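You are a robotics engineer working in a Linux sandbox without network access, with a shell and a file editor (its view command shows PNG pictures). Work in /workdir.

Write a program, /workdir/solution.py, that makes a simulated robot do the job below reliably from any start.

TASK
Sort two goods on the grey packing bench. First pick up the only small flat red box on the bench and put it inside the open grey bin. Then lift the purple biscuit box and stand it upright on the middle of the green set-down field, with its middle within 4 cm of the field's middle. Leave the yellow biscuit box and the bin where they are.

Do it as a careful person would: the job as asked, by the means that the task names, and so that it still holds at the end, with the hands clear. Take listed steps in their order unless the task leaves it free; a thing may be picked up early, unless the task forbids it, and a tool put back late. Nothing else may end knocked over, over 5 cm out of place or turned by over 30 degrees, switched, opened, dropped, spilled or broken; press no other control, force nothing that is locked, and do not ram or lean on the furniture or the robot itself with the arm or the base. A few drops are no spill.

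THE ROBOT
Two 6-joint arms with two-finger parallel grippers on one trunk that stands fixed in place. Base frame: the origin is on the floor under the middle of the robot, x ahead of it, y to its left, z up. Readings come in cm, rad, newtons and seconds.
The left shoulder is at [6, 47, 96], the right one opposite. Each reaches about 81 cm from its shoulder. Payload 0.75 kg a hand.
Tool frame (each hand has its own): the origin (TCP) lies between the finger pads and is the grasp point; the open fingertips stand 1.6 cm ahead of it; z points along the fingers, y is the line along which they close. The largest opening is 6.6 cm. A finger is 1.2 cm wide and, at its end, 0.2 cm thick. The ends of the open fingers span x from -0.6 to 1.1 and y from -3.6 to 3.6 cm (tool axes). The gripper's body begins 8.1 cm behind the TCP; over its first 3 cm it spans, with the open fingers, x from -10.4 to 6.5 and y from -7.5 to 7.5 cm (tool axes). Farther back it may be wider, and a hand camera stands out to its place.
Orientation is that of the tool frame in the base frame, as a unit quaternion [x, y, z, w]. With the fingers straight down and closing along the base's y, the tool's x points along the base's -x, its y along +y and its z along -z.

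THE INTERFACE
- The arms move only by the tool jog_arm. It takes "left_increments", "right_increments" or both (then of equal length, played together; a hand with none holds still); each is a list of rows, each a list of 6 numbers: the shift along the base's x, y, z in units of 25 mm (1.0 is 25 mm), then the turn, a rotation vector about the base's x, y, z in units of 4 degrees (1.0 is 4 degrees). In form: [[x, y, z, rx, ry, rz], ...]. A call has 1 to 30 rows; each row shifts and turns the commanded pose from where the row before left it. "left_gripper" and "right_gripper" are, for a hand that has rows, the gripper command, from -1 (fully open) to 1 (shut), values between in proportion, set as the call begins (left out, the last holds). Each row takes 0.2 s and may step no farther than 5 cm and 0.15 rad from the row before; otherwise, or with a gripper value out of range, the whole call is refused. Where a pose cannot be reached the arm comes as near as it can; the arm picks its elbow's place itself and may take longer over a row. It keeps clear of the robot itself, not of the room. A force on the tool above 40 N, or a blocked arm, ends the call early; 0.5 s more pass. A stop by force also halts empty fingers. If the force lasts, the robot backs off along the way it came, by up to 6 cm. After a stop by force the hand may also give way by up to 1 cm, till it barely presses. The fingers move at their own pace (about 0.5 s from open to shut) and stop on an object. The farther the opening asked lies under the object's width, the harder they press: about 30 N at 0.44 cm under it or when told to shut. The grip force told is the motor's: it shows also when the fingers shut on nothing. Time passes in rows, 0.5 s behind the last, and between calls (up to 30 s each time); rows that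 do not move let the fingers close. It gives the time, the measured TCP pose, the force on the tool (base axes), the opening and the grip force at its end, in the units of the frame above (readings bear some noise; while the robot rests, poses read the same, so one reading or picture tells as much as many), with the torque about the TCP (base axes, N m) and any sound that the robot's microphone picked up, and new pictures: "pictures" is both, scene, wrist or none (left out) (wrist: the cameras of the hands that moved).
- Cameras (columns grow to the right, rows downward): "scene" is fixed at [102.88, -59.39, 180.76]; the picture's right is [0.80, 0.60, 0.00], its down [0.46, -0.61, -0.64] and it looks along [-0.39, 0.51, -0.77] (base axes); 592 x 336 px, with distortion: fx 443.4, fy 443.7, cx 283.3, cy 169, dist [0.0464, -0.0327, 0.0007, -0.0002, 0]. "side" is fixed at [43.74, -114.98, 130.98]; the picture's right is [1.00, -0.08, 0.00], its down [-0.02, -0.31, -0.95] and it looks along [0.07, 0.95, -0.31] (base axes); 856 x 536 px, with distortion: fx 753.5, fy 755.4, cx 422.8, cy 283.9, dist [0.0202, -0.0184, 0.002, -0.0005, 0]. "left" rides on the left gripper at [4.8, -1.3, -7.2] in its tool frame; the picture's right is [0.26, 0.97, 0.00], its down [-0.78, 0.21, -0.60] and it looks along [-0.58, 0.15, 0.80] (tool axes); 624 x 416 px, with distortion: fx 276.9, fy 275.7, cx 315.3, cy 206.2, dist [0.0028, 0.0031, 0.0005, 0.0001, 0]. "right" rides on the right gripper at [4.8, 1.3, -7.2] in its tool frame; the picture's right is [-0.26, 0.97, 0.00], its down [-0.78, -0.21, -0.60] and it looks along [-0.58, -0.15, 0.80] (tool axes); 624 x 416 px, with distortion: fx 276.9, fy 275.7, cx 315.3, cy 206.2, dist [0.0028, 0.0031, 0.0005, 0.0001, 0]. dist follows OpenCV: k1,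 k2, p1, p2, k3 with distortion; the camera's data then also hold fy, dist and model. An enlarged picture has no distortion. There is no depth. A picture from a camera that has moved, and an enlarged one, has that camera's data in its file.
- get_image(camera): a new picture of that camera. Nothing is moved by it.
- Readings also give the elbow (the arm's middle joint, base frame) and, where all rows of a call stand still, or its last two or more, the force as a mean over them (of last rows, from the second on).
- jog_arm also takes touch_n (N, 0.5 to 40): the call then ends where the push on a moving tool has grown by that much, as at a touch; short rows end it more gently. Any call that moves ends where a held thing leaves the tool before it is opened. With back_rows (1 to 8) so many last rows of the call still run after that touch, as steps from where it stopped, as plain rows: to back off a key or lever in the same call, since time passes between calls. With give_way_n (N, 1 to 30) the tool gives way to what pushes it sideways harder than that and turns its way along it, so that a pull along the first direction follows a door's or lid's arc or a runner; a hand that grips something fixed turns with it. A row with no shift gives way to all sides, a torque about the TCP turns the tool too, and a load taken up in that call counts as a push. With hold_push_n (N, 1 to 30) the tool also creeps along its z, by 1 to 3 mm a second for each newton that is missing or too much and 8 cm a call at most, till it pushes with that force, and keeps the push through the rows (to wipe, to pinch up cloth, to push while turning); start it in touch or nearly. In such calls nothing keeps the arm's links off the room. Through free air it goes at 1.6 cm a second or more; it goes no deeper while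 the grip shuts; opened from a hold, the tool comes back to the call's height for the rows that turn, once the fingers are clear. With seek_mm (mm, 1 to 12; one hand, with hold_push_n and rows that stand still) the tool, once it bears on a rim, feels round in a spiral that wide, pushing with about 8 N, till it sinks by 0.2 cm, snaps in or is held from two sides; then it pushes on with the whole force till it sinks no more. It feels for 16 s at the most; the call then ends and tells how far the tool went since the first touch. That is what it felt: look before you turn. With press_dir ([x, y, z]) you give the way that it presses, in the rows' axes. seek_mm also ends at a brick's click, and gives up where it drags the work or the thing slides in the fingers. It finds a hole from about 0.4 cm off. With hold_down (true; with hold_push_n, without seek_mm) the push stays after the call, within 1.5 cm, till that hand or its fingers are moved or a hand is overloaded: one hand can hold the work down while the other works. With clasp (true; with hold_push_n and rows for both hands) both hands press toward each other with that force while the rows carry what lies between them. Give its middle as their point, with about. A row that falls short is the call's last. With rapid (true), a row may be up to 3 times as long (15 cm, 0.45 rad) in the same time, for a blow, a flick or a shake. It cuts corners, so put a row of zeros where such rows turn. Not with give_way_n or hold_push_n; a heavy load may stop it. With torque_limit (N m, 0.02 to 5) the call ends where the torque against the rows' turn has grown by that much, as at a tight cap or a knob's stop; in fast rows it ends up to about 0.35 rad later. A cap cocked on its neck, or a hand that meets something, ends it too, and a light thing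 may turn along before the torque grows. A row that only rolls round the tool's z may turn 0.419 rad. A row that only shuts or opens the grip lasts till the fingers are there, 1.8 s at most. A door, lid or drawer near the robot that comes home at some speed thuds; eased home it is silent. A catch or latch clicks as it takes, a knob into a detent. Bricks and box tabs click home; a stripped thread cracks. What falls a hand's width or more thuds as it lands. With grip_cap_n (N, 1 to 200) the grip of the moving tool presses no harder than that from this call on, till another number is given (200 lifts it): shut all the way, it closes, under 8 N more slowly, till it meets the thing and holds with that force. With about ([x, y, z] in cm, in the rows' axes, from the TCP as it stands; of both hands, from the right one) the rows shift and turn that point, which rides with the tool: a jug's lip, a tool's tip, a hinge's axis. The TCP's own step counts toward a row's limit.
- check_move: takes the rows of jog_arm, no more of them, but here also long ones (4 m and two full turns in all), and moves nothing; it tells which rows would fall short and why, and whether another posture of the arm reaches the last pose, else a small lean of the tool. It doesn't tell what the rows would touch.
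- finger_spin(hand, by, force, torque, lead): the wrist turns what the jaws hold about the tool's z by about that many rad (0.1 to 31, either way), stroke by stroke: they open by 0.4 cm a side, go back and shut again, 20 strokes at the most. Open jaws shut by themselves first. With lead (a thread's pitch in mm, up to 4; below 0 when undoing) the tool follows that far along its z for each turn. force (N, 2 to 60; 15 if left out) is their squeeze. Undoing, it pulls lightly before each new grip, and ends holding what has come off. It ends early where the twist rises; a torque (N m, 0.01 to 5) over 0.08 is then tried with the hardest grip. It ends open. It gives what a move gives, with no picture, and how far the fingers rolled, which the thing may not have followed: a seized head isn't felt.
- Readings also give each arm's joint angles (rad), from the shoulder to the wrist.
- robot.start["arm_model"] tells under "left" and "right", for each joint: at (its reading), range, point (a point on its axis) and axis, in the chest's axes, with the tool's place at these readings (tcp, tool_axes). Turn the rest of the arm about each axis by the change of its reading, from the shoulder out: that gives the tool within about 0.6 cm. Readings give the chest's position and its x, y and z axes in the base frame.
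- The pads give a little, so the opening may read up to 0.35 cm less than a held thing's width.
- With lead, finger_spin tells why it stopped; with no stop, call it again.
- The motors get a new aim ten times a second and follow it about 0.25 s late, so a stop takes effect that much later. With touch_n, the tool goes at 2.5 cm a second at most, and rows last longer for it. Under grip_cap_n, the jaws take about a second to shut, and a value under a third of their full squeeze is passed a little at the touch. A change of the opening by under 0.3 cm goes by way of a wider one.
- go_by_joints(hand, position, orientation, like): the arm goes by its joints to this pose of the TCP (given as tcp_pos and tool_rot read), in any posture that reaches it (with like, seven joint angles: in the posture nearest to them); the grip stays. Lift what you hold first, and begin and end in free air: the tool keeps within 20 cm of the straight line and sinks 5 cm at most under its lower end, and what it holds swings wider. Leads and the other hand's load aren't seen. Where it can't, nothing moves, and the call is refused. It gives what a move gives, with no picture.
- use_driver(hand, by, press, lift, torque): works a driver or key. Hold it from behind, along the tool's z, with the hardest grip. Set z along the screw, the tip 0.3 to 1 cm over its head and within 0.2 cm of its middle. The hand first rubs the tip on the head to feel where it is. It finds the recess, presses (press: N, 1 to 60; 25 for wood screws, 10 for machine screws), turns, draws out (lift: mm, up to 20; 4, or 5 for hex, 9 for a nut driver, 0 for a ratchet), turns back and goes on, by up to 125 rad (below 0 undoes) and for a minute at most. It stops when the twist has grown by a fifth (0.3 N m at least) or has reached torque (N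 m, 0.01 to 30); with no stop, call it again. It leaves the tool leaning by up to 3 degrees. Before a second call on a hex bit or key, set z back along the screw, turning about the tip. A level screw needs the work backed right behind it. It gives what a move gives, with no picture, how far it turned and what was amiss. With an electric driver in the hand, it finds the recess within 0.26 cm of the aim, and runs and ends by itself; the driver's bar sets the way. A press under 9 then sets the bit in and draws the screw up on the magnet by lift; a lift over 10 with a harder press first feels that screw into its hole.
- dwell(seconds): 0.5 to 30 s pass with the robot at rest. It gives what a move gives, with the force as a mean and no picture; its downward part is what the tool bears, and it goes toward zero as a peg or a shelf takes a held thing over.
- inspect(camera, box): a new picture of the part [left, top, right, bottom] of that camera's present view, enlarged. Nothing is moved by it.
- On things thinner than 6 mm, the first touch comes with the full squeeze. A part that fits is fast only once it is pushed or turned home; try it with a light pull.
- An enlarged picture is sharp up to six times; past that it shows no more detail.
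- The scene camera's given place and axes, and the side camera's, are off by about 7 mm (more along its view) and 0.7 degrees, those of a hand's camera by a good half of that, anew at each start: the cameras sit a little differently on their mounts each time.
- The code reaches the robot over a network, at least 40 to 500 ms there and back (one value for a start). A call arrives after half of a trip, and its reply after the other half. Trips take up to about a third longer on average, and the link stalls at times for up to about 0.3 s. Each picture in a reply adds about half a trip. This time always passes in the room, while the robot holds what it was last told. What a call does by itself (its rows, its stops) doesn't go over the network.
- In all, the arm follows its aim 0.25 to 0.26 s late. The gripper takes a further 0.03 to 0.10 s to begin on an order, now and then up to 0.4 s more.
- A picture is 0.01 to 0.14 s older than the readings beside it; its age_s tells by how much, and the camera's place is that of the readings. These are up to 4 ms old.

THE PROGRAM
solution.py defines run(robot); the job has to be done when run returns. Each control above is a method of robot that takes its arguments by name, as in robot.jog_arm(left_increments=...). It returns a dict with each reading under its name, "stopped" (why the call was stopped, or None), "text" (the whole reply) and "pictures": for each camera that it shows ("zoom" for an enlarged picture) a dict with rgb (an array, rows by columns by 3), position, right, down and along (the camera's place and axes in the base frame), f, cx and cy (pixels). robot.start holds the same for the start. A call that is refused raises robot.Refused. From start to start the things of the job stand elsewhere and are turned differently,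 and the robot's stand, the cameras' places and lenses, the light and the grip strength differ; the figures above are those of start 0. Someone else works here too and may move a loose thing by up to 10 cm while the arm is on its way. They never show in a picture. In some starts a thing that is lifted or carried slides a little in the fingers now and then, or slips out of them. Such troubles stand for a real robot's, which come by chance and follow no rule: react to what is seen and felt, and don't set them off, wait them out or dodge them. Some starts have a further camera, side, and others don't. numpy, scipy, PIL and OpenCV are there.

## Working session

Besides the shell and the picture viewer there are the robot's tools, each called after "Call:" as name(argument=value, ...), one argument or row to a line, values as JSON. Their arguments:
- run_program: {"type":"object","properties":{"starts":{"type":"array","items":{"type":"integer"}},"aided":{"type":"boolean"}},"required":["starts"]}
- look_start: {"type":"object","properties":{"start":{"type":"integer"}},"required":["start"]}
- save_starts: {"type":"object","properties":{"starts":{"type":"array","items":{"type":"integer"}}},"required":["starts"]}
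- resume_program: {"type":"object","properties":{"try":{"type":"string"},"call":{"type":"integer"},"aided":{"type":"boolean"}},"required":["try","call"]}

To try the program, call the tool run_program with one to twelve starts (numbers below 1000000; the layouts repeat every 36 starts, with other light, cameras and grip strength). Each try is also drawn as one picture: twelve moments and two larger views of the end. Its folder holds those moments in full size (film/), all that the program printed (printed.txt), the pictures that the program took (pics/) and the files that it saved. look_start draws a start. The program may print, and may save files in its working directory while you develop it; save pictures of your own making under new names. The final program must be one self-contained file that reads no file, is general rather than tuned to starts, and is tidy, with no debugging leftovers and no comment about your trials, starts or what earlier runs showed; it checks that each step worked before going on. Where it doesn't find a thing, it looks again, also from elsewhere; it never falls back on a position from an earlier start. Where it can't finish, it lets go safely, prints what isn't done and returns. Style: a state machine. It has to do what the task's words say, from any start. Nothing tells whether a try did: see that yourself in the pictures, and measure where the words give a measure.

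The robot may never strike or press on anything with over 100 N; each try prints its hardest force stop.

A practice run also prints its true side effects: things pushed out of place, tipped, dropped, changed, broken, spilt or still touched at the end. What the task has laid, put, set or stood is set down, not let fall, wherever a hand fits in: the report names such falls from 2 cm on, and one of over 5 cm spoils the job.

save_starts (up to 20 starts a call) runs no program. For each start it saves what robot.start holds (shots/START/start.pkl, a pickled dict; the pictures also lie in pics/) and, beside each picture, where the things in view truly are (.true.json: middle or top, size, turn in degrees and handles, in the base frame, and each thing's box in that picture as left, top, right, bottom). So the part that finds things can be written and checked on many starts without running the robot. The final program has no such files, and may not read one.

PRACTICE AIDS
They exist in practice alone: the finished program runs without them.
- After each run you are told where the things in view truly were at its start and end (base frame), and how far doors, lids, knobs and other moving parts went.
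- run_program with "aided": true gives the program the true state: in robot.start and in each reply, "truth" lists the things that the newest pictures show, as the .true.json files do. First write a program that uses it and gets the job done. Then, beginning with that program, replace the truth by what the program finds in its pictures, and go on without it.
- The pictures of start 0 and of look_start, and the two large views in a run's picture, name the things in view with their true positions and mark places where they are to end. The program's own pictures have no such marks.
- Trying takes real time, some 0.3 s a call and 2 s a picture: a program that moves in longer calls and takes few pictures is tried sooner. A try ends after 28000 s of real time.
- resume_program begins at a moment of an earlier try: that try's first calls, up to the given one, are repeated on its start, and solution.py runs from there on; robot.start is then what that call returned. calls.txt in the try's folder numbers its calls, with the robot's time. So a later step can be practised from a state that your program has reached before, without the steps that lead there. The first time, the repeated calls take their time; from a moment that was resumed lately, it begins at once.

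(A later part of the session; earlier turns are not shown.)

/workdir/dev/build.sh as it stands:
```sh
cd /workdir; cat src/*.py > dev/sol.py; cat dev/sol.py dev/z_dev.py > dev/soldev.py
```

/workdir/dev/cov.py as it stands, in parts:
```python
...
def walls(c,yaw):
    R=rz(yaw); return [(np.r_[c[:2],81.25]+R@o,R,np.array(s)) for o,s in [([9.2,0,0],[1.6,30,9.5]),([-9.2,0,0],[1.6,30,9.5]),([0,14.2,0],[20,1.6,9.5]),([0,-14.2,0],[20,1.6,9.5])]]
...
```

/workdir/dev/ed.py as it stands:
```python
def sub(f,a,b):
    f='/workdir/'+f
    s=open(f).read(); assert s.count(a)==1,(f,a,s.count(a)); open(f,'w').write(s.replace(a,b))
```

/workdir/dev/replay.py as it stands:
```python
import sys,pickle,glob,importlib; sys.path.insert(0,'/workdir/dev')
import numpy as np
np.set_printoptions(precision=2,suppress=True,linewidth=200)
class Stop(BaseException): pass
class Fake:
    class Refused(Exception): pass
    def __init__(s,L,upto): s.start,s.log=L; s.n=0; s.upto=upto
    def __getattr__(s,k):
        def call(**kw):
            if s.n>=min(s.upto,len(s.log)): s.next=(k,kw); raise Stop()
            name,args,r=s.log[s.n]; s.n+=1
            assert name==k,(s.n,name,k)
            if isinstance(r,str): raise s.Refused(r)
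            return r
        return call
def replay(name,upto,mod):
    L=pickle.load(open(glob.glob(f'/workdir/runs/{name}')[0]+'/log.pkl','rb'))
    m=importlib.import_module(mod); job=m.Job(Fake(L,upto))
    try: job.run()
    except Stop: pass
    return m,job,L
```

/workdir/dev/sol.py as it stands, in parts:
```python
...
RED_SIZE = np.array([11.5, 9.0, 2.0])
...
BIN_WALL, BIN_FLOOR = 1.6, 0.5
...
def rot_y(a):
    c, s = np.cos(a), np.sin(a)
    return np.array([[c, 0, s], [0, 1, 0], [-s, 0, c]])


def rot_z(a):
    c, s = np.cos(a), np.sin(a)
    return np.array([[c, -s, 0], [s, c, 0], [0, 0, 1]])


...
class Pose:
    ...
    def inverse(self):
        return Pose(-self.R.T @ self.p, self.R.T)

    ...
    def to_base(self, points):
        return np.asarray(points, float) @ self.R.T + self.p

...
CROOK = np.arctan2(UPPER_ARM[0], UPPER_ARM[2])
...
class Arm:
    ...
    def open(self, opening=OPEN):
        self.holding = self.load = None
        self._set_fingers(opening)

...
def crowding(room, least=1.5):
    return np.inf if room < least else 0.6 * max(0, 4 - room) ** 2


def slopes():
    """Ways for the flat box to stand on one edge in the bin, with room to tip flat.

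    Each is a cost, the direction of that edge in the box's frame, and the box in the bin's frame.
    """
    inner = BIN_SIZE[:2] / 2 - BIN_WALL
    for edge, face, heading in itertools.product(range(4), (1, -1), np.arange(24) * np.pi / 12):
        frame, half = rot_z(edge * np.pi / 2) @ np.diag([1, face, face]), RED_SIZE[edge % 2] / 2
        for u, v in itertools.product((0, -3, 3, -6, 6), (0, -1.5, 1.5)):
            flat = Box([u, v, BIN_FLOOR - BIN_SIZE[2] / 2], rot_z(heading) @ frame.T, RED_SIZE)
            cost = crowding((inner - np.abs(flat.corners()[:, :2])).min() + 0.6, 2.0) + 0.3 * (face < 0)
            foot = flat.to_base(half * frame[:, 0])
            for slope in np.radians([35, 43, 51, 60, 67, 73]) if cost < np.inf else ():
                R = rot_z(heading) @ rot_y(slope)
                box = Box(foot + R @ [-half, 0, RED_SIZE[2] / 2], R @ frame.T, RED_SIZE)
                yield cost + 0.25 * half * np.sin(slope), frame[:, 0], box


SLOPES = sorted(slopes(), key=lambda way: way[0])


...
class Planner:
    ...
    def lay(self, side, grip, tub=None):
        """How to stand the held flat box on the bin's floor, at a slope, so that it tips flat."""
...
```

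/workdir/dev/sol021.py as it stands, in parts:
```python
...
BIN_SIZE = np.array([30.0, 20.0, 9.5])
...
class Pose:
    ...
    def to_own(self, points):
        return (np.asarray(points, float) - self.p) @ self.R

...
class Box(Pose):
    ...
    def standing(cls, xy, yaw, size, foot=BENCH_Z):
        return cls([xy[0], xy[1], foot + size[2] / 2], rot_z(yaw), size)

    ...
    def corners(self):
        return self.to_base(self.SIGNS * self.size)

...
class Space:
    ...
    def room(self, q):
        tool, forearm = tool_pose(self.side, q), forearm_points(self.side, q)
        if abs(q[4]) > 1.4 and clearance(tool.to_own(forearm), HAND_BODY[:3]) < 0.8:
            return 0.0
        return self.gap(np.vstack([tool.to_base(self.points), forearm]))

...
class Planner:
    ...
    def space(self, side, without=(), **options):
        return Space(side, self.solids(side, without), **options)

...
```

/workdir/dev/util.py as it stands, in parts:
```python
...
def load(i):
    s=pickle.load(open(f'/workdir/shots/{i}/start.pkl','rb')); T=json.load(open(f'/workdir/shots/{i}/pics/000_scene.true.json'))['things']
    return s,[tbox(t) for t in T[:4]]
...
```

```bash
cd /workdir && ls runs/021_start110; grep -n "" runs/021_start110/trace.txt | sed -n 1,400p | grep -v "^[0-9]*:   #\|swing" | cut -c1-200 | head -90
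```

```text
calls.txt
film
film.png
log.pkl
pics
printed.txt
solution.py
trace.txt
3:STATE survey #2 t=2
6:  goods #8 scene {'biscuit': '[ 32.58 -23.48  82.  ] yaw 72 tilt 0.0', 'red': '[ 32.53 -23.55  88.5 ] yaw 162 tilt 0.0'}
7:  find_bin #8 [65.1   8.28 81.25] yaw -2 tilt 0.0 q 0.93
8:  find_field #8 [ 63.6 -18.8  76.5] yaw 90 tilt 0.0 q 1.00
9:STATE pinch_red #8 t=11
10:  plan pinch right cost 5.3 at [ 36.25 -28.56  88.5 ] z [-0.46  0.89  0.  ] grip [-5.08  3.63  0.  ] [ 0.71 -0.71  0.  ] box [ 32.53 -23.55  88.5 ] yaw 162 tilt 0.0
12:  refit #10 right ['red', 'biscuit'] [ 35.27 -22.87  88.56] yaw 160 tilt 3.1 d [2.74 0.68 0.06] match [0.94 0.9 ] [76, 37] mount [ 0.75 -0.07 -0.28]
13:  compare_cameras #11 [0.55 0.93] [46, 96]
15:  refit #13 right ['red', 'biscuit'] [ 35.   -23.05  88.42] yaw 160 tilt 2.6 d [-0.27 -0.18 -0.13] match [0.98 0.75] [57, 24] mount [ 0.75 -0.07 -0.28]
20:STATE check_lift #18 t=47
21:  hold #19 red d [-0.18  0.1   0.15] [-1.01  0.86  0.2 ] [0.8] [49] o 1.88 down [-0.03  1.   -0.01]
22:STATE route_red #19 t=47
23:  find_bin #20 [65.1   8.28 81.25] yaw -2 tilt 0.0 q 0.93
24:  plan hand_over right cost 0.3 at [35.37 -3.53 99.99] z [-0.72  0.7   0.02] grip [-5.37  3.53 -0.01] [ 0.72 -0.7   0.02] box [ 30.   0. 100.] yaw 180 tilt 0.0
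25:  plan hand_over left cost 4.9 at [ 33.75   3.89 100.  ] z [-0.5  -0.87  0.  ] grip [-3.75 -3.89  0.  ] [0.5  0.87 0.  ] box [ 30.   0. 100.] yaw 180 tilt 0.0
26:STATE pass_red #20 t=47
29:  hold #23 red d [-0.01  0.04  0.04] [-0.59  0.36 -0.18] [0.97] [60] o 1.87 down [-0.01  1.   -0.01]
31:  refit #25 left ['red'] [29.23 -0.1  99.93] yaw -179 tilt 2.4 d [-0.87 -0.13 -0.03] match [0.97] [69] mount [-0.22  0.35 -0.4 ]
33:  refit #27 left ['red'] [29.47 -0.34 99.24] yaw -179 tilt 2.5 d [ 0.24 -0.23 -0.68] match [1.] [58] mount [-0.21  0.35 -0.39]
35:  refit #29 left ['red'] [29.5  -0.36 99.29] yaw -179 tilt 2.5 d [ 0.03 -0.03  0.05] match [1.] [43] mount [-0.15  0.35 -0.35]
41:  hold #37 red d [-0.04  0.04  0.25] [0.64 1.02 0.08] [1.] [39] o 1.87 down [ 0.04  1.   -0.02]
42:STATE route_red #37 t=108
43:  find_bin #38 [65.1   8.28 81.25] yaw -2 tilt 0.0 q 0.93
44:  plan lay left cost 3.6 at [57.67  6.79 85.57] z [ 0.39 -0.4  -0.83] grip [-3.77 -4.19  0.1 ] [ 0.48  0.87 -0.01] box [60.89  4.42 81.6 ] yaw -17 tilt 73.0
45:  plan hand_over left cost 0.1 at [ 39.11   5.22 106.1 ] z [-0.16 -0.99 -0.01] grip [-3.77 -4.19  0.1 ] [ 0.48  0.87 -0.01] box [ 37.   0. 106.] yaw -160 tilt 0.0
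46:  plan hand_over right cost 20.3 at [ 38.13  -3.1  106.  ] z [-0.34  0.94  0.  ] grip [0.  3.3 0. ] [-0. -1.  0.] box [ 37.   0. 106.] yaw -160 tilt 0.0
47:STATE lay_red #38 t=108
50:  hold #42 red d [-0.24 -0.04  0.63] [ 0.19 -3.81 -0.27] [1.] [43] o 1.88 down [-0.46 -0.31  0.83]
51:  find_bin #43 [65.48  7.86 81.25] yaw 177 tilt 0.0 q 0.84
52:  reframe scene [ 1.23 -0.75 -0.  ] now [ 1.23 -0.75  0.  ]
53:  compare_load #44 scene [(0.92, 61), (0.45, 32), (0.86, 57), (0.91, 61), (0.53, 45)]
67:  feel 3.5944758348637267
68:lay_red: the box does not come to rest where it should
69:STATE recover #57 t=148
70:  hold #60 red d [ 0.01  0.01 -0.11] [0.26 0.49 0.08] [1.] [42] o 1.88 down [-0.52 -0.3   0.8 ]
72:STATE route_red #61 t=153
73:  find_bin #62 [66.71  7.11 81.25] yaw 176 tilt 0.0 q 0.82
74:  plan lay left cost 4.5 at [58.98  6.1  85.89] z [ 0.42 -0.42 -0.8 ] grip [-4.09 -4.53  0.13] [ 0.53  0.85 -0.02] box [62.37  3.4  81.6 ] yaw -19 tilt 73.0
75:  plan hand_over left cost 0.2 at [ 38.83 -10.76 100.13] z [ 0.93 -0.38 -0.02] grip [-4.09 -4.53  0.13] [ 0.53  0.85 -0.02] box [ 44. -14. 100.] yaw -80 tilt 0.0
76:  plan hand_over right cost 20.4 at [ 44.79 -18.48 100.  ] z [-0.17  0.98  0.  ] grip [ 4.55 -0.    0.  ] [-1.  0.  0.] box [ 44. -14. 100.] yaw -80 tilt 0.0
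77:STATE lay_red #62 t=153
79:  hold #64 red d [-0.03 -0.01  0.01] [ 0.08 -0.32 -0.03] [1.] [44] o 1.88 down [-0.51 -0.3   0.8 ]
80:  find_bin #65 [66.71  7.11 81.25] yaw 176 tilt 0.0 q 0.82
81:  reframe scene [-0.05 -0.09 -0.  ] now [ 1.19 -0.84  0.  ]
82:  compare_load #66 scene [(0.9, 65), (0.47, 35), (0.16, 10), (0.9, 65), (0.9, 65)]
94:  feel 4.110886777488232
95:lay_red: the box does not come to rest where it should
96:STATE recover #77 t=179
97:  hold #80 red d [-0.06  0.    0.04] [ 0.16 -0.13 -0.02] [1.] [42] o 1.88 down [-0.52 -0.31  0.8 ]
99:STATE route_red #81 t=184
100:  find_bin #82 [66.65  6.62 81.25] yaw -2 tilt 0.0 q 0.83
101:  plan lay left cost 4.7 at [58.98  5.38 85.94] z [ 0.44 -0.41 -0.8 ] grip [-4.08 -4.59  0.15] [ 0.54  0.84 -0.02] box [62.44  2.76 81.6 ] yaw -17 tilt 73.0
102:  plan hand_over left cost 0.2 at [ 38.77 -10.78 100.15] z [ 0.92 -0.39 -0.02] grip [-4.08 -4.59  0.15] [ 0.54  0.84 -0.02] box [ 44. -14. 100.] yaw -80 tilt 0.0
103:  plan hand_over right cost 20.5 at [ 44.79 -18.48 100.  ] z [-0.17  0.98  0.  ] grip [ 4.55 -0.    0.  ] [-1.  0.  0.] box [ 44. -14. 100.] yaw -80 tilt 0.0
104:STATE lay_red #82 t=184
106:  hold #84 red d [ 0.05 -0.    0.02] [0.06 0.66 0.01] [1.] [41] o 1.88 down [-0.52 -0.31  0.79]
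107:  find_bin #85 [66.65  6.62 81.25] yaw -2 tilt 0.0 q 0.82
108:  reframe scene [-0.08  0.21 -0.  ] now [ 1.1  -0.62  0.  ]
109:  compare_load #86 scene [(0.96, 71), (0.45, 35), (0.17, 11), (0.99, 73), (0.93, 69)]
124:  feel 4.092134432793983
125:lay_red: the box does not come to rest where it should
126:STATE recover #100 t=212
127:  hold #103 red d [-0.06 -0.    0.01] [ 0.14 -0.51 -0.11] [0.98] [41] o 1.88 down [-0.51 -0.31  0.8 ]
129:STATE route_red #104 t=217
130:  find_bin #105 [66.57  6.83 81.25] yaw -2 tilt 0.0 q 0.82
131:  plan lay left cost 4.3 at [58.91  5.62 85.98] z [ 0.44 -0.42 -0.8 ] grip [-4.07 -4.63  0.17] [ 0.54  0.84 -0.03] box [62.36  2.98 81.6 ] yaw -17 tilt 73.0
132:  plan hand_over left cost 0.3 at [ 23.95   1.21 106.17] z [ 1.   -0.05 -0.03] grip [-4.07 -4.63  0.17] [ 0.54  0.84 -0.03] box [ 30.   0. 106.] yaw -60 tilt 0.0
133:  plan hand_over right cost 20.6 at [ 32.27  -3.94 106.  ] z [-0.5   0.87  0.  ] grip [ 4.55 -0.    0.  ] [-1.  0.  0.] box [ 30.   0. 106.] yaw -60 tilt 0.0
134:STATE lay_red #105 t=217
135:  hold #106 red d [0.01 0.   0.02] [ 0.14  0.37 -0.05] [0.98] [41] o 1.88 down [-0.51 -0.31  0.8 ]
136:  find_bin #107 [66.57  6.83 81.25] yaw -2 tilt 0.0 q 0.82
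137:  reframe scene [ 0.44 -0.2  -0.  ] now [ 1.55 -0.82  0.  ]
138:  compare_load #108 scene [(0.86, 60), (0.44, 33), (0.17, 11), (0.86, 60), (0.85, 60)]
152:  feel 4.797549098754872
153:lay_red: the box does not come to rest where it should
154:STATE recover #121 t=243
155:  hold #124 red d [ 0.18  0.01 -0.14] [0.04 2.1  0.14] [0.95] [39] o 1.88 down [-0.51 -0.32  0.8 ]
157:STATE route_red #125 t=248
158:  find_bin #126 [67.41  6.24 81.25] yaw 0 tilt 0.0 q 0.80
159:  plan lay left cost 7.3 at [60.45  6.05 85.7 ] z [ 0.5  -0.37 -0.78] grip [-3.96 -4.61  0.2 ] [ 0.5   0.86 -0.03] box [64.41  4.07 81.53] yaw -0 tilt 67.0
160:  plan hand_over left cost 0.3 at [ 24.03   1.13 106.2 ] z [ 1.   -0.   -0.03] grip [-3.96 -4.61  0.2 ] [ 0.5   0.86 -0.03] box [ 30.   0. 106.] yaw -60 tilt 0.0
161:  plan hand_over right cost 20.6 at [ 32.27  -3.94 106.  ] z [-0.5   0.87  0.  ] grip [ 4.55 -0.    0.  ] [-1.  0.  0.] box [ 30.   0. 106.] yaw -60 tilt 0.0
162:STATE lay_red #126 t=248
164:  hold #128 red d [ 0.08 -0.    0.01] [0.03 1.09 0.12] [0.95] [40] o 1.88 down [-0.47 -0.42  0.78]
165:  find_bin #129 [67.41  6.24 81.25] yaw 0 tilt 0.0 q 0.79
166:  reframe scene [-0.58 -0.05 -0.  ] now [ 0.97 -0.87  0.  ]
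167:  compare_load #130 scene [(0.8, 61), (0.82, 62), (0.3, 21), (0.74, 56), (0.71, 54)]
193:  feel 11.668472408863842
198:STATE survey #159 t=297
200:  goods #164 scene {'biscuit': '[ 33.57 -24.42  82.  ] yaw 73 tilt 0.0'}
```

```bash
cd /workdir && python - <<'E'
import json,glob
for s in (2,10):
    for f in sorted(glob.glob(f'shots/{s}/pics/*scene.true.json')):
        d=json.load(open(f))
        for t in (d if isinstance(d,list) else d.get('things',d)):
            print(s,str(t)[:260])
E
sed -n 53,68p runs/021_start110/trace.txt | cut -c1-170; ls runs/021_start110/film; cat runs/021_start110/printed.txt | tail -20
```

```text
2 {'name': 'small red box', 'centre': [34.0, -23.2, 88.5], 'size': [11.5, 9.0, 2.0], 'yaw': 163.0, 'tilt': 0, 'foot_top_z': [87.5, 89.5], 'box': [197, 167, 256, 216]}
2 {'name': 'grey order bin', 'centre': [65.3, 8.1, 81.2], 'size': [20.0, 30.0, 9.5], 'yaw': 88.0, 'tilt': 0, 'foot_top_z': [76.5, 86.0], 'box': [316, 117, 435, 205]}
2 {'name': 'biscuit box', 'centre': [34.0, -23.2, 82.0], 'size': [13.7, 6.0, 11.0], 'yaw': 73.0, 'tilt': 0, 'foot_top_z': [76.5, 87.5], 'box': [199, 172, 257, 242]}
2 {'name': 'green set-down field', 'top': [64.5, -18.0, 76.5], 'size': [28.0, 16.0], 'yaw': -90.0}
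10 {'name': 'small red box', 'centre': [38.0, -22.4, 88.5], 'size': [11.5, 9.0, 2.0], 'yaw': -47.0, 'tilt': 0, 'foot_top_z': [87.5, 89.5], 'box': [251, 107, 307, 148]}
10 {'name': 'grey order bin', 'centre': [61.7, 2.4, 81.2], 'size': [20.0, 30.0, 9.5], 'yaw': 17.0, 'tilt': 0, 'foot_top_z': [76.5, 86.0], 'box': [166, 198, 354, 343]}
10 {'name': 'biscuit box', 'centre': [38.0, -22.4, 82.0], 'size': [13.7, 6.0, 11.0], 'yaw': -137.0, 'tilt': 0, 'foot_top_z': [76.5, 87.5], 'box': [261, 108, 296, 183]}
10 {'name': 'green set-down field', 'top': [64.5, -23.0, 76.5], 'size': [28.0, 16.0], 'yaw': -90.0}
  compare_load #44 scene [(0.92, 61), (0.45, 32), (0.86, 57), (0.91, 61), (0.53, 45)]
   #45 137 l n4 at [59.09  5.59 97.36] err [ 0.16 -0.26  0.4 ] dq [ -3   5 -18   7   1  -4] way -+-+-- F [-2.7, 3.1, 2.9] o 1.88
   #46 138 l n1 at [58.75  5.72 96.54] err [-0.18 -0.13 -0.42] dq [-3  2  8  0 -4 -1] way +-+--+ F [26.0, -20.9, 1.4] o 1.88
   #47 139 l n1 at [58.84  6.   96.65] err [-0.09  0.16 -0.31] dq [ 2 -2 11 -3 -1  4] way +---++ F [2.5, -3.5, -8.3] o 1.88
   #48 140 l n1 at [58.78  5.75 96.26] err [-0.14 -0.09 -0.12] dq [-3 -4 11  3 -9 -1] way -+++-- F [4.4, -1.6, 5.8] o 1.88
   #49 141 l n1 at [58.96  5.89 96.04] err [0.04 0.05 0.24] dq [ 1 -4  1  0 -2  4] way +++--+ F [2.2, -2.6, 3.7] o 1.88
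   #50 142 l n1 at [58.99  5.88 95.26] err [0.07 0.04 0.04] dq [ 1  3 -7  1  6 -3] way +++--- F [2.4, -1.2, 6.2] o 1.88
   #51 142 l n1 at [59.06  5.85 94.62] err [ 0.13  0.   -0.02] dq [  1   7 -14   2   9  -4] way +++--+ F [3.0, -2.0, 4.9] o 1.88
   #52 143 l n1 at [59.04  5.87 94.16] err [0.11 0.02 0.1 ] dq [  1   5 -12   3   9  -5] way +-+--+ F [22.2, -18.0, 0.7] o 1.88
   #53 144 l n1 at [59.01  5.82 93.99] err [ 0.08 -0.03  0.52] dq [ 1 -6 -3 -2 -1 -3] way +-+--+ F [22.2, -17.3, 1.3] o 1.88
   #54 145 l n1 at [58.83  6.02 93.46] err [-0.1   0.18 -0.01] dq [ 1 -6  9  2  1  0] way ++++++ F [5.8, -3.1, 7.7] o 1.88
   #55 146 l n1 at [58.95  5.84 93.22] err [ 0.03 -0.01  0.32] dq [-1 -8  7  5 -9 -2] way +++--+ F [1.5, -0.7, 7.6] o 1.88
   #56 147 l n1 at [58.98  5.8  93.33] err [ 0.06 -0.04  0.43] dq [-1 -5 -3  5  0 -2] way ++--++ F [-19.7, 14.8, 1.2] o 1.88
   #57 148 l n1 at [59.02  5.83 93.29] err [ 0.04  0.03 -0.04] dq [ 2  2 -3 -6  3  9] way ++--++ F [-4.9, 3.4, 0.4] o 1.88
  feel 3.5944758348637267
lay_red: the box does not come to rest where it should
00_0s.png
01_33s.png
02_76s.png
03_95s.png
04_127s.png
05_153s.png
06_176s.png
07_207s.png
08_240s.png
09_274s.png
10_340s.png
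11_376s.png
lay_red: the box does not come to rest where it should
lay_red: the box does not come to rest where it should
lay_red: the box does not come to rest where it should
lay_red: the box does not come to rest where it should
The red box is in the bin and the purple box stands on the field.
su pir chl ror par ror lar re ror lar re ror lar re ror lar re ror lar su grb chl stb su t=374
```

View /workdir/runs/021_start110/film.png

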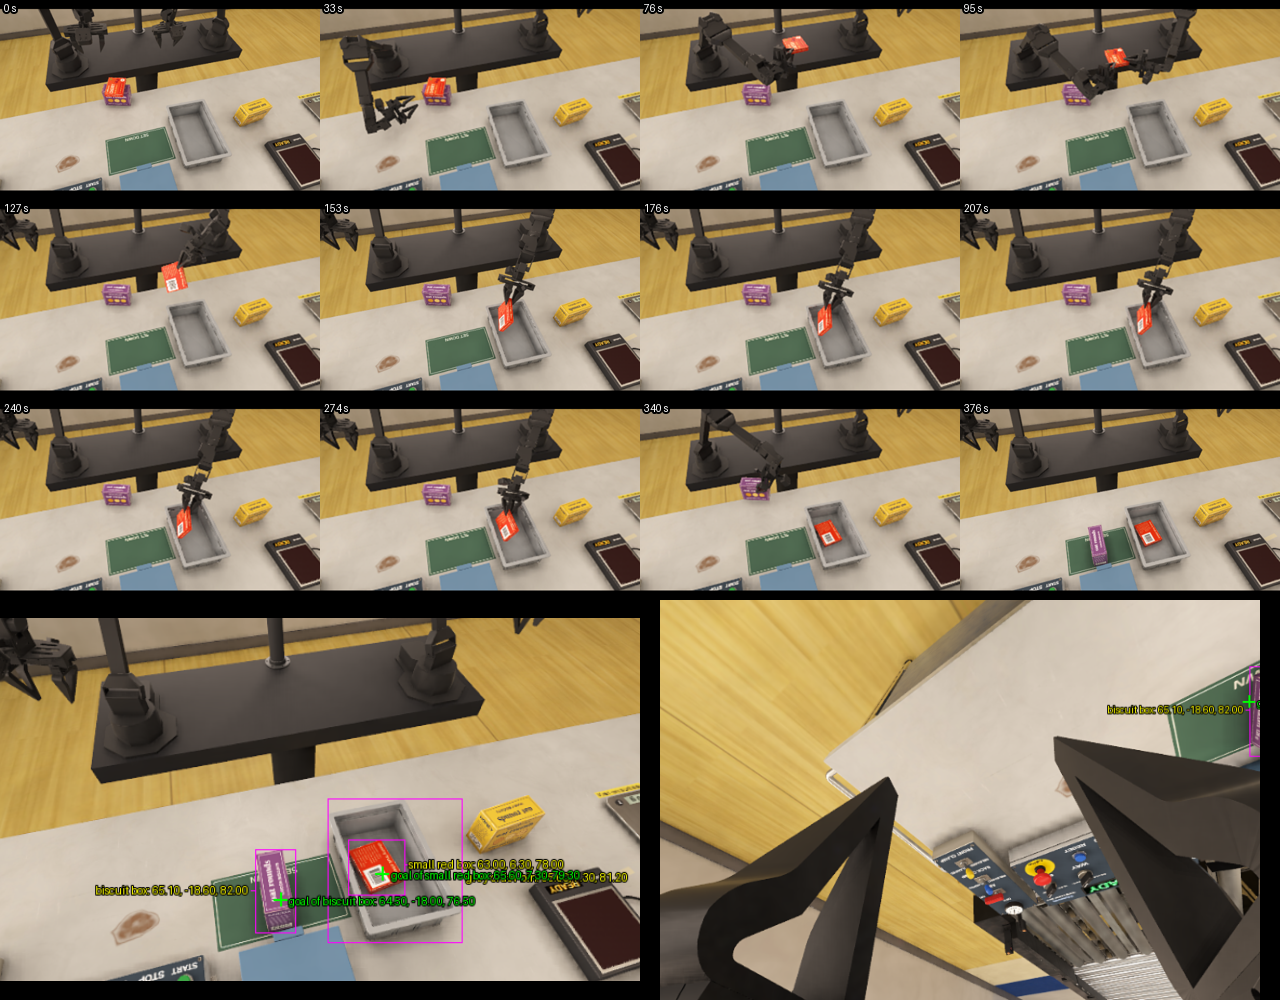

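```bash
cd /workdir && grep -n "" runs/021_start118/trace.txt | grep  "find_bin\|plan lay\|feel\|reframe\|lay_red:" | cut -c1-200 | head -40
cd dev; cat > t118.py <<'E'
from replay import *
import sol021 as m
for name,tub,box in (('110',m.Box.standing([65.1,8.28],np.radians(-2),m.BIN_SIZE),None),):
    pass
for name,calls in (('021_start110',(38,62,126)),('021_start118',None)):
    if calls is None:
        import re
        calls=[int(x) for x in re.findall(r'STATE lay_red #(\d+)',open(f'/workdir/runs/{name}/trace.txt').read())]
    for c in calls:
        m,job,L=replay(name,c,'sol021'); p=job.next_plan; tub=job.things['bin']
        inner=m.BIN_SIZE[:2]/2-m.BIN_WALL
        print(name,c,'standing room',(inner-np.abs(tub.to_own(p.box.corners())[:,:2])).min(0),'hand',job.planner.space(p.side,['red','arm'],opening=3.8).room(p.q),p.q)
E
python t118.py 2>&1 | grep 021_
```

```text
7:  find_bin #8 [62.25  2.26 81.25] yaw 106 tilt 0.0 q 0.89
13:  reframe scene [1.09 0.32 0.83] now [1.09 0.32 0.  ]
23:  find_bin #20 [63.34  2.59 81.25] yaw 106 tilt 0.0 q 0.90
43:  find_bin #38 [63.34  2.59 81.25] yaw 107 tilt 0.0 q 0.90
44:  plan lay left cost 6.6 at [63.59 10.99 86.77] z [ 0.55 -0.51 -0.66] grip [ 4.13 -4.1   0.08] [-0.69  0.72 -0.  ] box [66.73  8.12 82.79] yaw -148 tilt 73.0
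51:  find_bin #43 [63.45  2.2  81.25] yaw 106 tilt 0.0 q 0.63
52:  reframe scene [-0.97  0.59 -0.  ] now [0.12 0.92 0.  ]
63:  feel 3.032993644354046
64:lay_red: the box does not come to rest where it should
69:  find_bin #58 [62.87  2.9  81.25] yaw 105 tilt 0.0 q 0.65
70:  plan lay left cost 5.5 at [63.52 11.12 86.73] z [ 0.51 -0.49 -0.71] grip [ 4.09 -3.89  0.07] [-0.74  0.68 -0.01] box [66.45  8.31 82.79] yaw -150 tilt 73.0
76:  find_bin #61 [60.45 -2.86 81.25] yaw 17 tilt 0.0 q 0.60
77:  reframe scene [-0.18 -0.37 -0.  ] now [-0.06  0.55  0.  ]
92:  feel 4.307068902393254
93:lay_red: the box does not come to rest where it should
98:  find_bin #80 [63.17  2.24 81.25] yaw 104 tilt 0.0 q 0.61
99:  plan lay left cost 5.4 at [62.47 10.27 86.46] z [ 0.55 -0.38 -0.74] grip [ 4.07 -3.92  0.07] [-0.8   0.6  -0.03] box [65.74  7.64 82.68] yaw -150 tilt 67.0
105:  find_bin #83 [64.24  2.92 81.25] yaw 104 tilt 0.0 q 0.68
106:  reframe scene [ 0.03  0.4  -0.  ] now [-0.03  0.94  0.  ]
120:  feel 3.485767814161531
121:lay_red: the box does not come to rest where it should
126:  find_bin #101 [64.74  3.   81.25] yaw 102 tilt 0.0 q 0.63
127:  plan lay left cost 8.6 at [60.22  4.66 86.17] z [ 0.46 -0.49 -0.74] grip [ 4.33 -3.83  0.11] [-0.87  0.49 -0.03] box [63.92  2.2  82.48] yaw 87 tilt 60.0
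133:  find_bin #105 [63.57  2.75 81.25] yaw 102 tilt 0.0 q 0.76
134:  reframe scene [-0.03 -0.63  0.  ] now [-0.06  0.31  0.  ]
160:  feel 11.238504173346916
168:  find_bin #140 [63.43  2.28 81.25] yaw 103 tilt 0.0 q 0.73
174:  reframe scene [-0.56  0.74 -0.06] now [-0.63  1.04  0.  ]
188:  find_bin #157 [62.86  2.97 81.25] yaw 103 tilt 0.0 q 0.74
194:  reframe scene [-0.15  0.43 -0.23] now [-0.77  1.47  0.  ]
210:  feel None
220:  reframe scene [ 0.39 -1.25  0.  ] now [-0.38  0.22  0.  ]
234:  feel 4.082768681109814
240:  find_bin #201 [63.04  2.19 81.25] yaw 103 tilt 0.0 q 0.73
021_start110 38 standing room [3.19 0.72] hand 2.8679819129056026 [-0.63  0.83  1.07 -0.15  0.67  2.82]
021_start110 62 standing room [3.19 0.72] hand 2.5579316809869677 [-0.63  0.86  1.03 -0.17  0.63  2.87]
021_start110 126 standing room [4.65 3.56] hand 1.7972482282616795 [-0.65  0.89  0.98  0.02  0.6   2.38]
021_start118 38 standing room [ 4.07 -0.17] hand 1.7911522330643441 [-0.51  0.81  1.18 -0.53  0.36 -2.09]
021_start118 58 standing room [ 4.07 -0.17] hand 2.195208393451902 [-0.51  0.83  1.12 -0.41  0.46 -2.18]
021_start118 80 standing room [ 4.09 -0.1 ] hand 2.3177257855866458 [-0.57  0.82  1.12 -0.04  0.47 -2.49]
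021_start118 101 standing room [8.01 2.12] hand 1.1395683613277403 [-0.63  0.89  1.   -0.25  0.53  2.59]
```

```bash
cd /workdir/dev && cat > ed2.py <<'E'
from ed import sub
sub('src/e_plans.py','''    Each is a cost, the direction of that edge in the box's frame, and the box in the bin's frame.
    """
    inner = BIN_SIZE[:2] / 2 - BIN_WALL
    for edge, face, heading in itertools.product(range(4), (1, -1), np.arange(24) * np.pi / 12):
        frame, half = rot_z(edge * np.pi / 2) @ np.diag([1, face, face]), RED_SIZE[edge % 2] / 2
        for u, v in itertools.product((0, -3, 3, -6, 6), (0, -1.5, 1.5)):
            flat = Box([u, v, BIN_FLOOR - BIN_SIZE[2] / 2], rot_z(heading) @ frame.T, RED_SIZE)
            cost = crowding((inner - np.abs(flat.corners()[:, :2])).min() + 0.6, 2.0) + 0.3 * (face < 0)
            foot = flat.to_base(half * frame[:, 0])
            for slope in np.radians([35, 43, 51, 60, 67, 73]) if cost < np.inf else ():
                R = rot_z(heading) @ rot_y(slope)
                box = Box(foot + R @ [-half, 0, RED_SIZE[2] / 2], R @ frame.T, RED_SIZE)
                yield cost + 0.25 * half * np.sin(slope), frame[:, 0], box


SLOPES = sorted(slopes(), key=lambda way: way[0])
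''','''    Each is a cost, the direction of that edge in the box's frame, and the box in the bin's frame.
    """
    for edge, face, heading in itertools.product(range(4), (1, -1), np.arange(24) * np.pi / 12):
        frame, half = rot_z(edge * np.pi / 2) @ np.diag([1, face, face]), RED_SIZE[edge % 2] / 2
        for u, v in itertools.product((0, -3, 3, -5, 5, -7, 7), (0, -1.4, 1.4, -2.8, 2.8)):
            flat = Box([u, v, BIN_FLOOR - BIN_SIZE[2] / 2], rot_z(heading) @ frame.T, RED_SIZE)
            cost = crowding(room_in_bin(flat) + 1.5, 2.0) + 0.3 * (face < 0)
            foot = flat.to_base(half * frame[:, 0])
            for slope in np.radians([35, 43, 51, 60, 67, 73]) if cost < np.inf else ():
                R = rot_z(heading) @ rot_y(slope)
                box = Box(foot + R @ [-half, 0, RED_SIZE[2] / 2], R @ frame.T, RED_SIZE)
                yield cost + 2 * crowding(room_in_bin(box) + 0.5, 2.0) + 0.25 * half * np.sin(slope), frame[:, 0], box


SLOPES = sorted((way for way in slopes() if way[0] < np.inf), key=lambda way: way[0])
''')
sub('src/e_plans.py','''def slopes():''','''def room_in_bin(box):
    """How far a box, given in the bin's frame, keeps from the walls."""
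    return (BIN_SIZE[:2] / 2 - BIN_WALL - np.abs(box.corners()[:, :2])).min()


def slopes():''')
E
python ed2.py; sh build.sh; cat p1.py; time python -c "
import sol; print(len(sol.SLOPES))
import sol021; print(len(sol021.SLOPES))"
```

```text
from util import *
class FA:
    def __init__(s,side): s.side=side; s.q=np.array([0.3*(1 if side=='left' else -1),-0.45,1.75,0,1.75,0]); s.opening=6.6; s.load=None
def setup(i,move=None):
    s,T=load(i); tr=json.load(open(f'/workdir/shots/{i}/pics/000_scene.true.json'))['things']
    things=dict(red=T[0],bin=T[1],biscuit=T[2],field=T[3])
    things['yellow']=Box.standing(T[3].p[:2]+[-2,65],0,[15,15,11])
    arms={h:FA(h) for h in OTHER}; cams={h:HandCamera(s['pictures'][h],tool_pose(h,q_of(h,s))) for h in OTHER}
    return Planner(things,arms,cams)
def gd(g):
    z=g.R[:,2]; return 'hd%4.0f p%s'%(np.degrees(np.arctan2(z[1],z[0])),np.round(g.to_base([0,0,1.6])[:2],1))
def slope(p): return np.degrees(np.arccos(abs(p.box.R[2,2])))
if __name__=='__main__':
  for i in [int(a) for a in sys.argv[1:]] or range(36):
    P=setup(i); t0=time.time(); pk=P.pinch(); t1=time.time(); out='%2d '%i
    if pk is None: out+='NO PINCH'
    else:
        out+='%s %.1f %s'%(pk.side[0],pk.cost,gd(pk.grip)); lay=P.lay(pk.side,pk.grip)
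        if not lay or lay.cost>3.5:
            P.arms[pk.side].q=pk.q; ho=P.hand_over(pk.side,pk.grip); P.arms[pk.side]=FA(pk.side)
            if ho: out+=' pass %.1f %.1f %s %s'%(ho[0].cost,ho[1].cost,ho[0].box.p,gd(ho[1].grip)); lay=P.lay(ho[1].side,ho[1].grip)
            else: out+=' NO PASS'
        out+=' lay %s %.1f sl %.0f'%(lay.side[0],lay.cost,slope(lay)) if lay else ' NO LAY'
    t2=time.time(); del P.things['red']; mv=P.move_biscuit(); t3=time.time()
    out+=' | B %s %.1f %.1f tilt %.0f d %.0f'%(mv[0].side[0],mv[0].cost,mv[1].cost,np.degrees(np.arccos(-mv[0].grip.R[2,2])),np.linalg.norm((mv[1].box.p-P.things['field'].p)[:2])) if mv else ' NO B'
    print(out,'t %.0f %.0f %.0f'%(t1-t0,t2-t1,t3-t2),flush=True)
3296
4032
real	0m2.740s
user	0m2.735s
sys	0m0.141s
```

```bash
cd /workdir/dev && python - <<'E'
s=open('p1.py').read()
s=s.replace("""out+=' lay %s %.1f sl %.0f'%(lay.side[0],lay.cost,slope(lay)) if lay""","""out+=' lay %s %.1f sl %.0f room %.1f hand %.1f el %.2f'%(lay.side[0],lay.cost,slope(lay),room_in_bin(P.things['bin'].inverse()@lay.box),P.space(lay.side,['red','arm'],opening=3.8).room(lay.q),lay.q[2]-CROOK) if lay""")
open('p1.py','w').write(s)
E
(python p1.py $(seq 0 17) > /tmp/p1a.txt &  python p1.py $(seq 18 35) > /tmp/p1b.txt; wait); cat /tmp/p1a.txt /tmp/p1b.txt | sed 's/ | B.* t / t /' | cut -c1-170
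```

```text
 0 r 3.9 hd   0 p[-3.5  0. ] pass 0.1 4.7 [ 37.   0. 100.] hd 135 p[ 3. -0.] lay l 3.6 sl 73 room 3.9 hand 2.2 el 0.94 t 5 24 1
 1 r 3.9 hd 180 p[ 3.5 -0. ] pass 0.1 1.7 [ 37.   0. 100.] hd   0 p[-3.  0.] lay l 1.3 sl 60 room 3.9 hand 3.9 el 1.15 t 2 5 2
 2 r 5.4 hd -45 p[-4.   2.5] pass 0.2 5.4 [ 30.   0. 100.] hd  60 p[-3.  -2.5] lay l 4.3 sl 73 room 3.4 hand 2.2 el 0.83 t 7 19 1
 3 r 4.1 hd 180 p[ 3.5 -0. ] pass 0.1 1.6 [ 44.  14. 106.] hd   0 p[-3.  0.] lay l 1.2 sl 60 room 3.9 hand 4.1 el 1.51 t 11 5 1
 4 r 4.2 hd 165 p[ 3.6 -0. ] pass 0.2 1.5 [ 30.   0. 106.] hd -90 p[0.  1.7] lay l 1.1 sl 73 room 3.4 hand 3.9 el 1.31 t 2 2 1
 5 r 3.8 hd   0 p[-3.5  0. ] pass 0.1 4.4 [ 30.   0. 100.] hd-120 p[3.  2.5] lay l 3.5 sl 73 room 3.4 hand 2.2 el 0.94 t 1 18 2
 6 r 4.6 hd-150 p[3.8 2.5] pass 0.1 1.6 [ 44. -14. 100.] hd  90 p[-0.  -1.7] lay l 1.1 sl 73 room 3.4 hand 3.9 el 1.69 t 5 7 2
 7 r 4.3 hd  15 p[-3.6  0. ] pass 0.1 1.5 [ 44.   0. 100.] hd -90 p[0.  1.7] lay l 1.1 sl 73 room 3.4 hand 3.9 el 1.47 t 8 5 1
 8 r 6.5 hd -60 p[-4.1  0. ] pass 0.1 1.5 [ 37.   0. 100.] hd  90 p[-0.  -1.7] lay l 1.1 sl 73 room 3.4 hand 3.9 el 1.16 t 4 3 1
 9 r 3.9 hd   0 p[-3.5  0. ] pass 0.1 1.6 [ 44.   0. 106.] hd -90 p[0.  1.7] lay l 1.1 sl 73 room 3.4 hand 3.9 el 1.32 t 3 6 19
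10 r 4.3 hd 165 p[ 3.6 -0. ] pass 0.2 5.9 [ 44.   0. 106.] hd -25 p[-3.  0.] lay l 5.5 sl 60 room 3.9 hand 2.0 el 0.77 t 5 17 1
11 r 5.0 hd 150 p[ 3.8 -2.5] pass 0.1 1.4 [ 30.   0. 100.] hd -90 p[0.  1.7] lay l 1.1 sl 73 room 3.4 hand 3.9 el 1.56 t 5 3 1
12 l 3.2 hd -15 p[-3.8  0. ] lay l 2.1 sl 60 room 3.9 hand 4.2 el 0.93 t 2 0 1
13 r 4.3 hd  15 p[-3.6  0. ] pass 0.1 1.7 [ 37.   0. 100.] hd 180 p[ 3. -0.] lay l 1.3 sl 67 room 3.9 hand 4.9 el 1.52 t 3 3 21
14 l 1.7 hd 180 p[ 3.5 -0. ] lay l 1.2 sl 60 room 3.9 hand 4.1 el 1.15 t 2 0 0
15 l 4.5 hd 165 p[ 3.6 -2.5] lay l 1.4 sl 73 room 3.9 hand 4.0 el 1.65 t 2 0 1
16 l 5.1 hd-120 p[4.1 2.5] lay l 2.4 sl 73 room 3.4 hand 2.7 el 1.92 t 9 0 2
17 l 3.3 hd 180 p[3.5 2.5] lay l 1.2 sl 60 room 3.9 hand 4.2 el 1.26 t 2 0 1
18 l 3.7 hd -15 p[-3.6  2.5] lay l 1.4 sl 73 room 3.9 hand 4.0 el 1.23 t 3 0 2
19 r 4.1 hd   0 p[-3.5  0. ] pass 0.3 1.7 [ 44.  14. 100.] hd 180 p[ 3. -0.] lay l 1.2 sl 60 room 3.9 hand 5.5 el 1.37 t 2 8 1
20 r 3.8 hd 180 p[ 3.5 -0. ] pass 0.2 2.1 [ 44.   0. 100.] hd   0 p[-3.  0.] lay l 1.6 sl 60 room 3.9 hand 3.7 el 0.99 t 9 5 2
21 l 2.3 hd   0 p[-3.5  0. ] lay l 1.3 sl 60 room 3.9 hand 5.8 el 1.85 t 2 0 1
22 r 3.9 hd   0 p[-3.5  0. ] pass 0.1 2.0 [ 30.   0. 100.] hd 155 p[ 3. -0.] lay l 1.4 sl 67 room 3.9 hand 3.9 el 1.30 t 2 5 1
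23 l 3.7 hd  30 p[-3.9  0. ] lay l 1.3 sl 67 room 3.9 hand 3.8 el 1.93 t 9 0 0
24 r 4.2 hd -15 p[-3.6  0. ] pass 0.1 1.5 [ 30.   0. 106.] hd  90 p[-0.  -1.7] lay l 1.1 sl 73 room 3.4 hand 3.9 el 1.21 t 3 3 1
25 r 4.3 hd -15 p[-3.6  0. ] pass 0.1 1.6 [ 44.  14. 106.] hd 180 p[ 3. -0.] lay l 1.2 sl 60 room 3.9 hand 3.9 el 1.26 t 2 4 0
26 l 1.7 hd   0 p[-3.6  0. ] lay l 1.3 sl 60 room 3.9 hand 5.8 el 1.52 t 2 0 0
27 l 3.7 hd-165 p[3.6 2.5] lay l 1.9 sl 67 room 3.9 hand 3.5 el 1.08 t 3 0 1
28 r 5.4 hd -45 p[-4.   2.5] pass 0.1 2.2 [ 44. -14. 100.] hd 180 p[ 3. -0.] lay l 1.7 sl 60 room 3.9 hand 3.7 el 0.97 t 7 4 2
29 l 3.9 hd 180 p[3.5 2.5] lay l 1.2 sl 60 room 3.9 hand 4.2 el 1.54 t 3 0 1
30 r 4.2 hd -15 p[-3.6  0. ] pass 0.1 1.4 [ 30.   0. 100.] hd  90 p[-0.  -1.7] lay l 1.1 sl 73 room 3.4 hand 3.9 el 1.57 t 2 3 1
31 r 3.9 hd   0 p[-3.5  0. ] pass 0.1 1.6 [ 37.  14. 100.] hd 180 p[ 3. -0.] lay l 1.2 sl 60 room 3.9 hand 5.5 el 1.75 t 1 5 21
32 r 3.9 hd 180 p[ 3.5 -0. ] pass 0.2 1.7 [ 37.  14. 100.] hd   0 p[-3.  0.] lay l 1.2 sl 60 room 3.9 hand 5.5 el 1.43 t 2 3 1
33 r 3.8 hd   0 p[-3.5  0. ] pass 0.2 1.7 [ 37.   0. 106.] hd 180 p[ 3. -0.] lay l 1.2 sl 60 room 3.9 hand 5.5 el 1.35 t 9 5 1
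34 r 3.8 hd 180 p[ 3.5 -0. ] pass 0.2 1.8 [ 37.   0. 100.] hd  90 p[-0.  -1.7] lay l 1.2 sl 73 room 3.4 hand 3.9 el 1.06 t 3 6 3
35 r 4.7 hd 150 p[ 3.8 -2.5] pass 0.1 1.5 [ 30.   0. 100.] hd -90 p[0.  1.7] lay l 1.1 sl 73 room 3.4 hand 3.9 el 1.65 t 4 3 1
```

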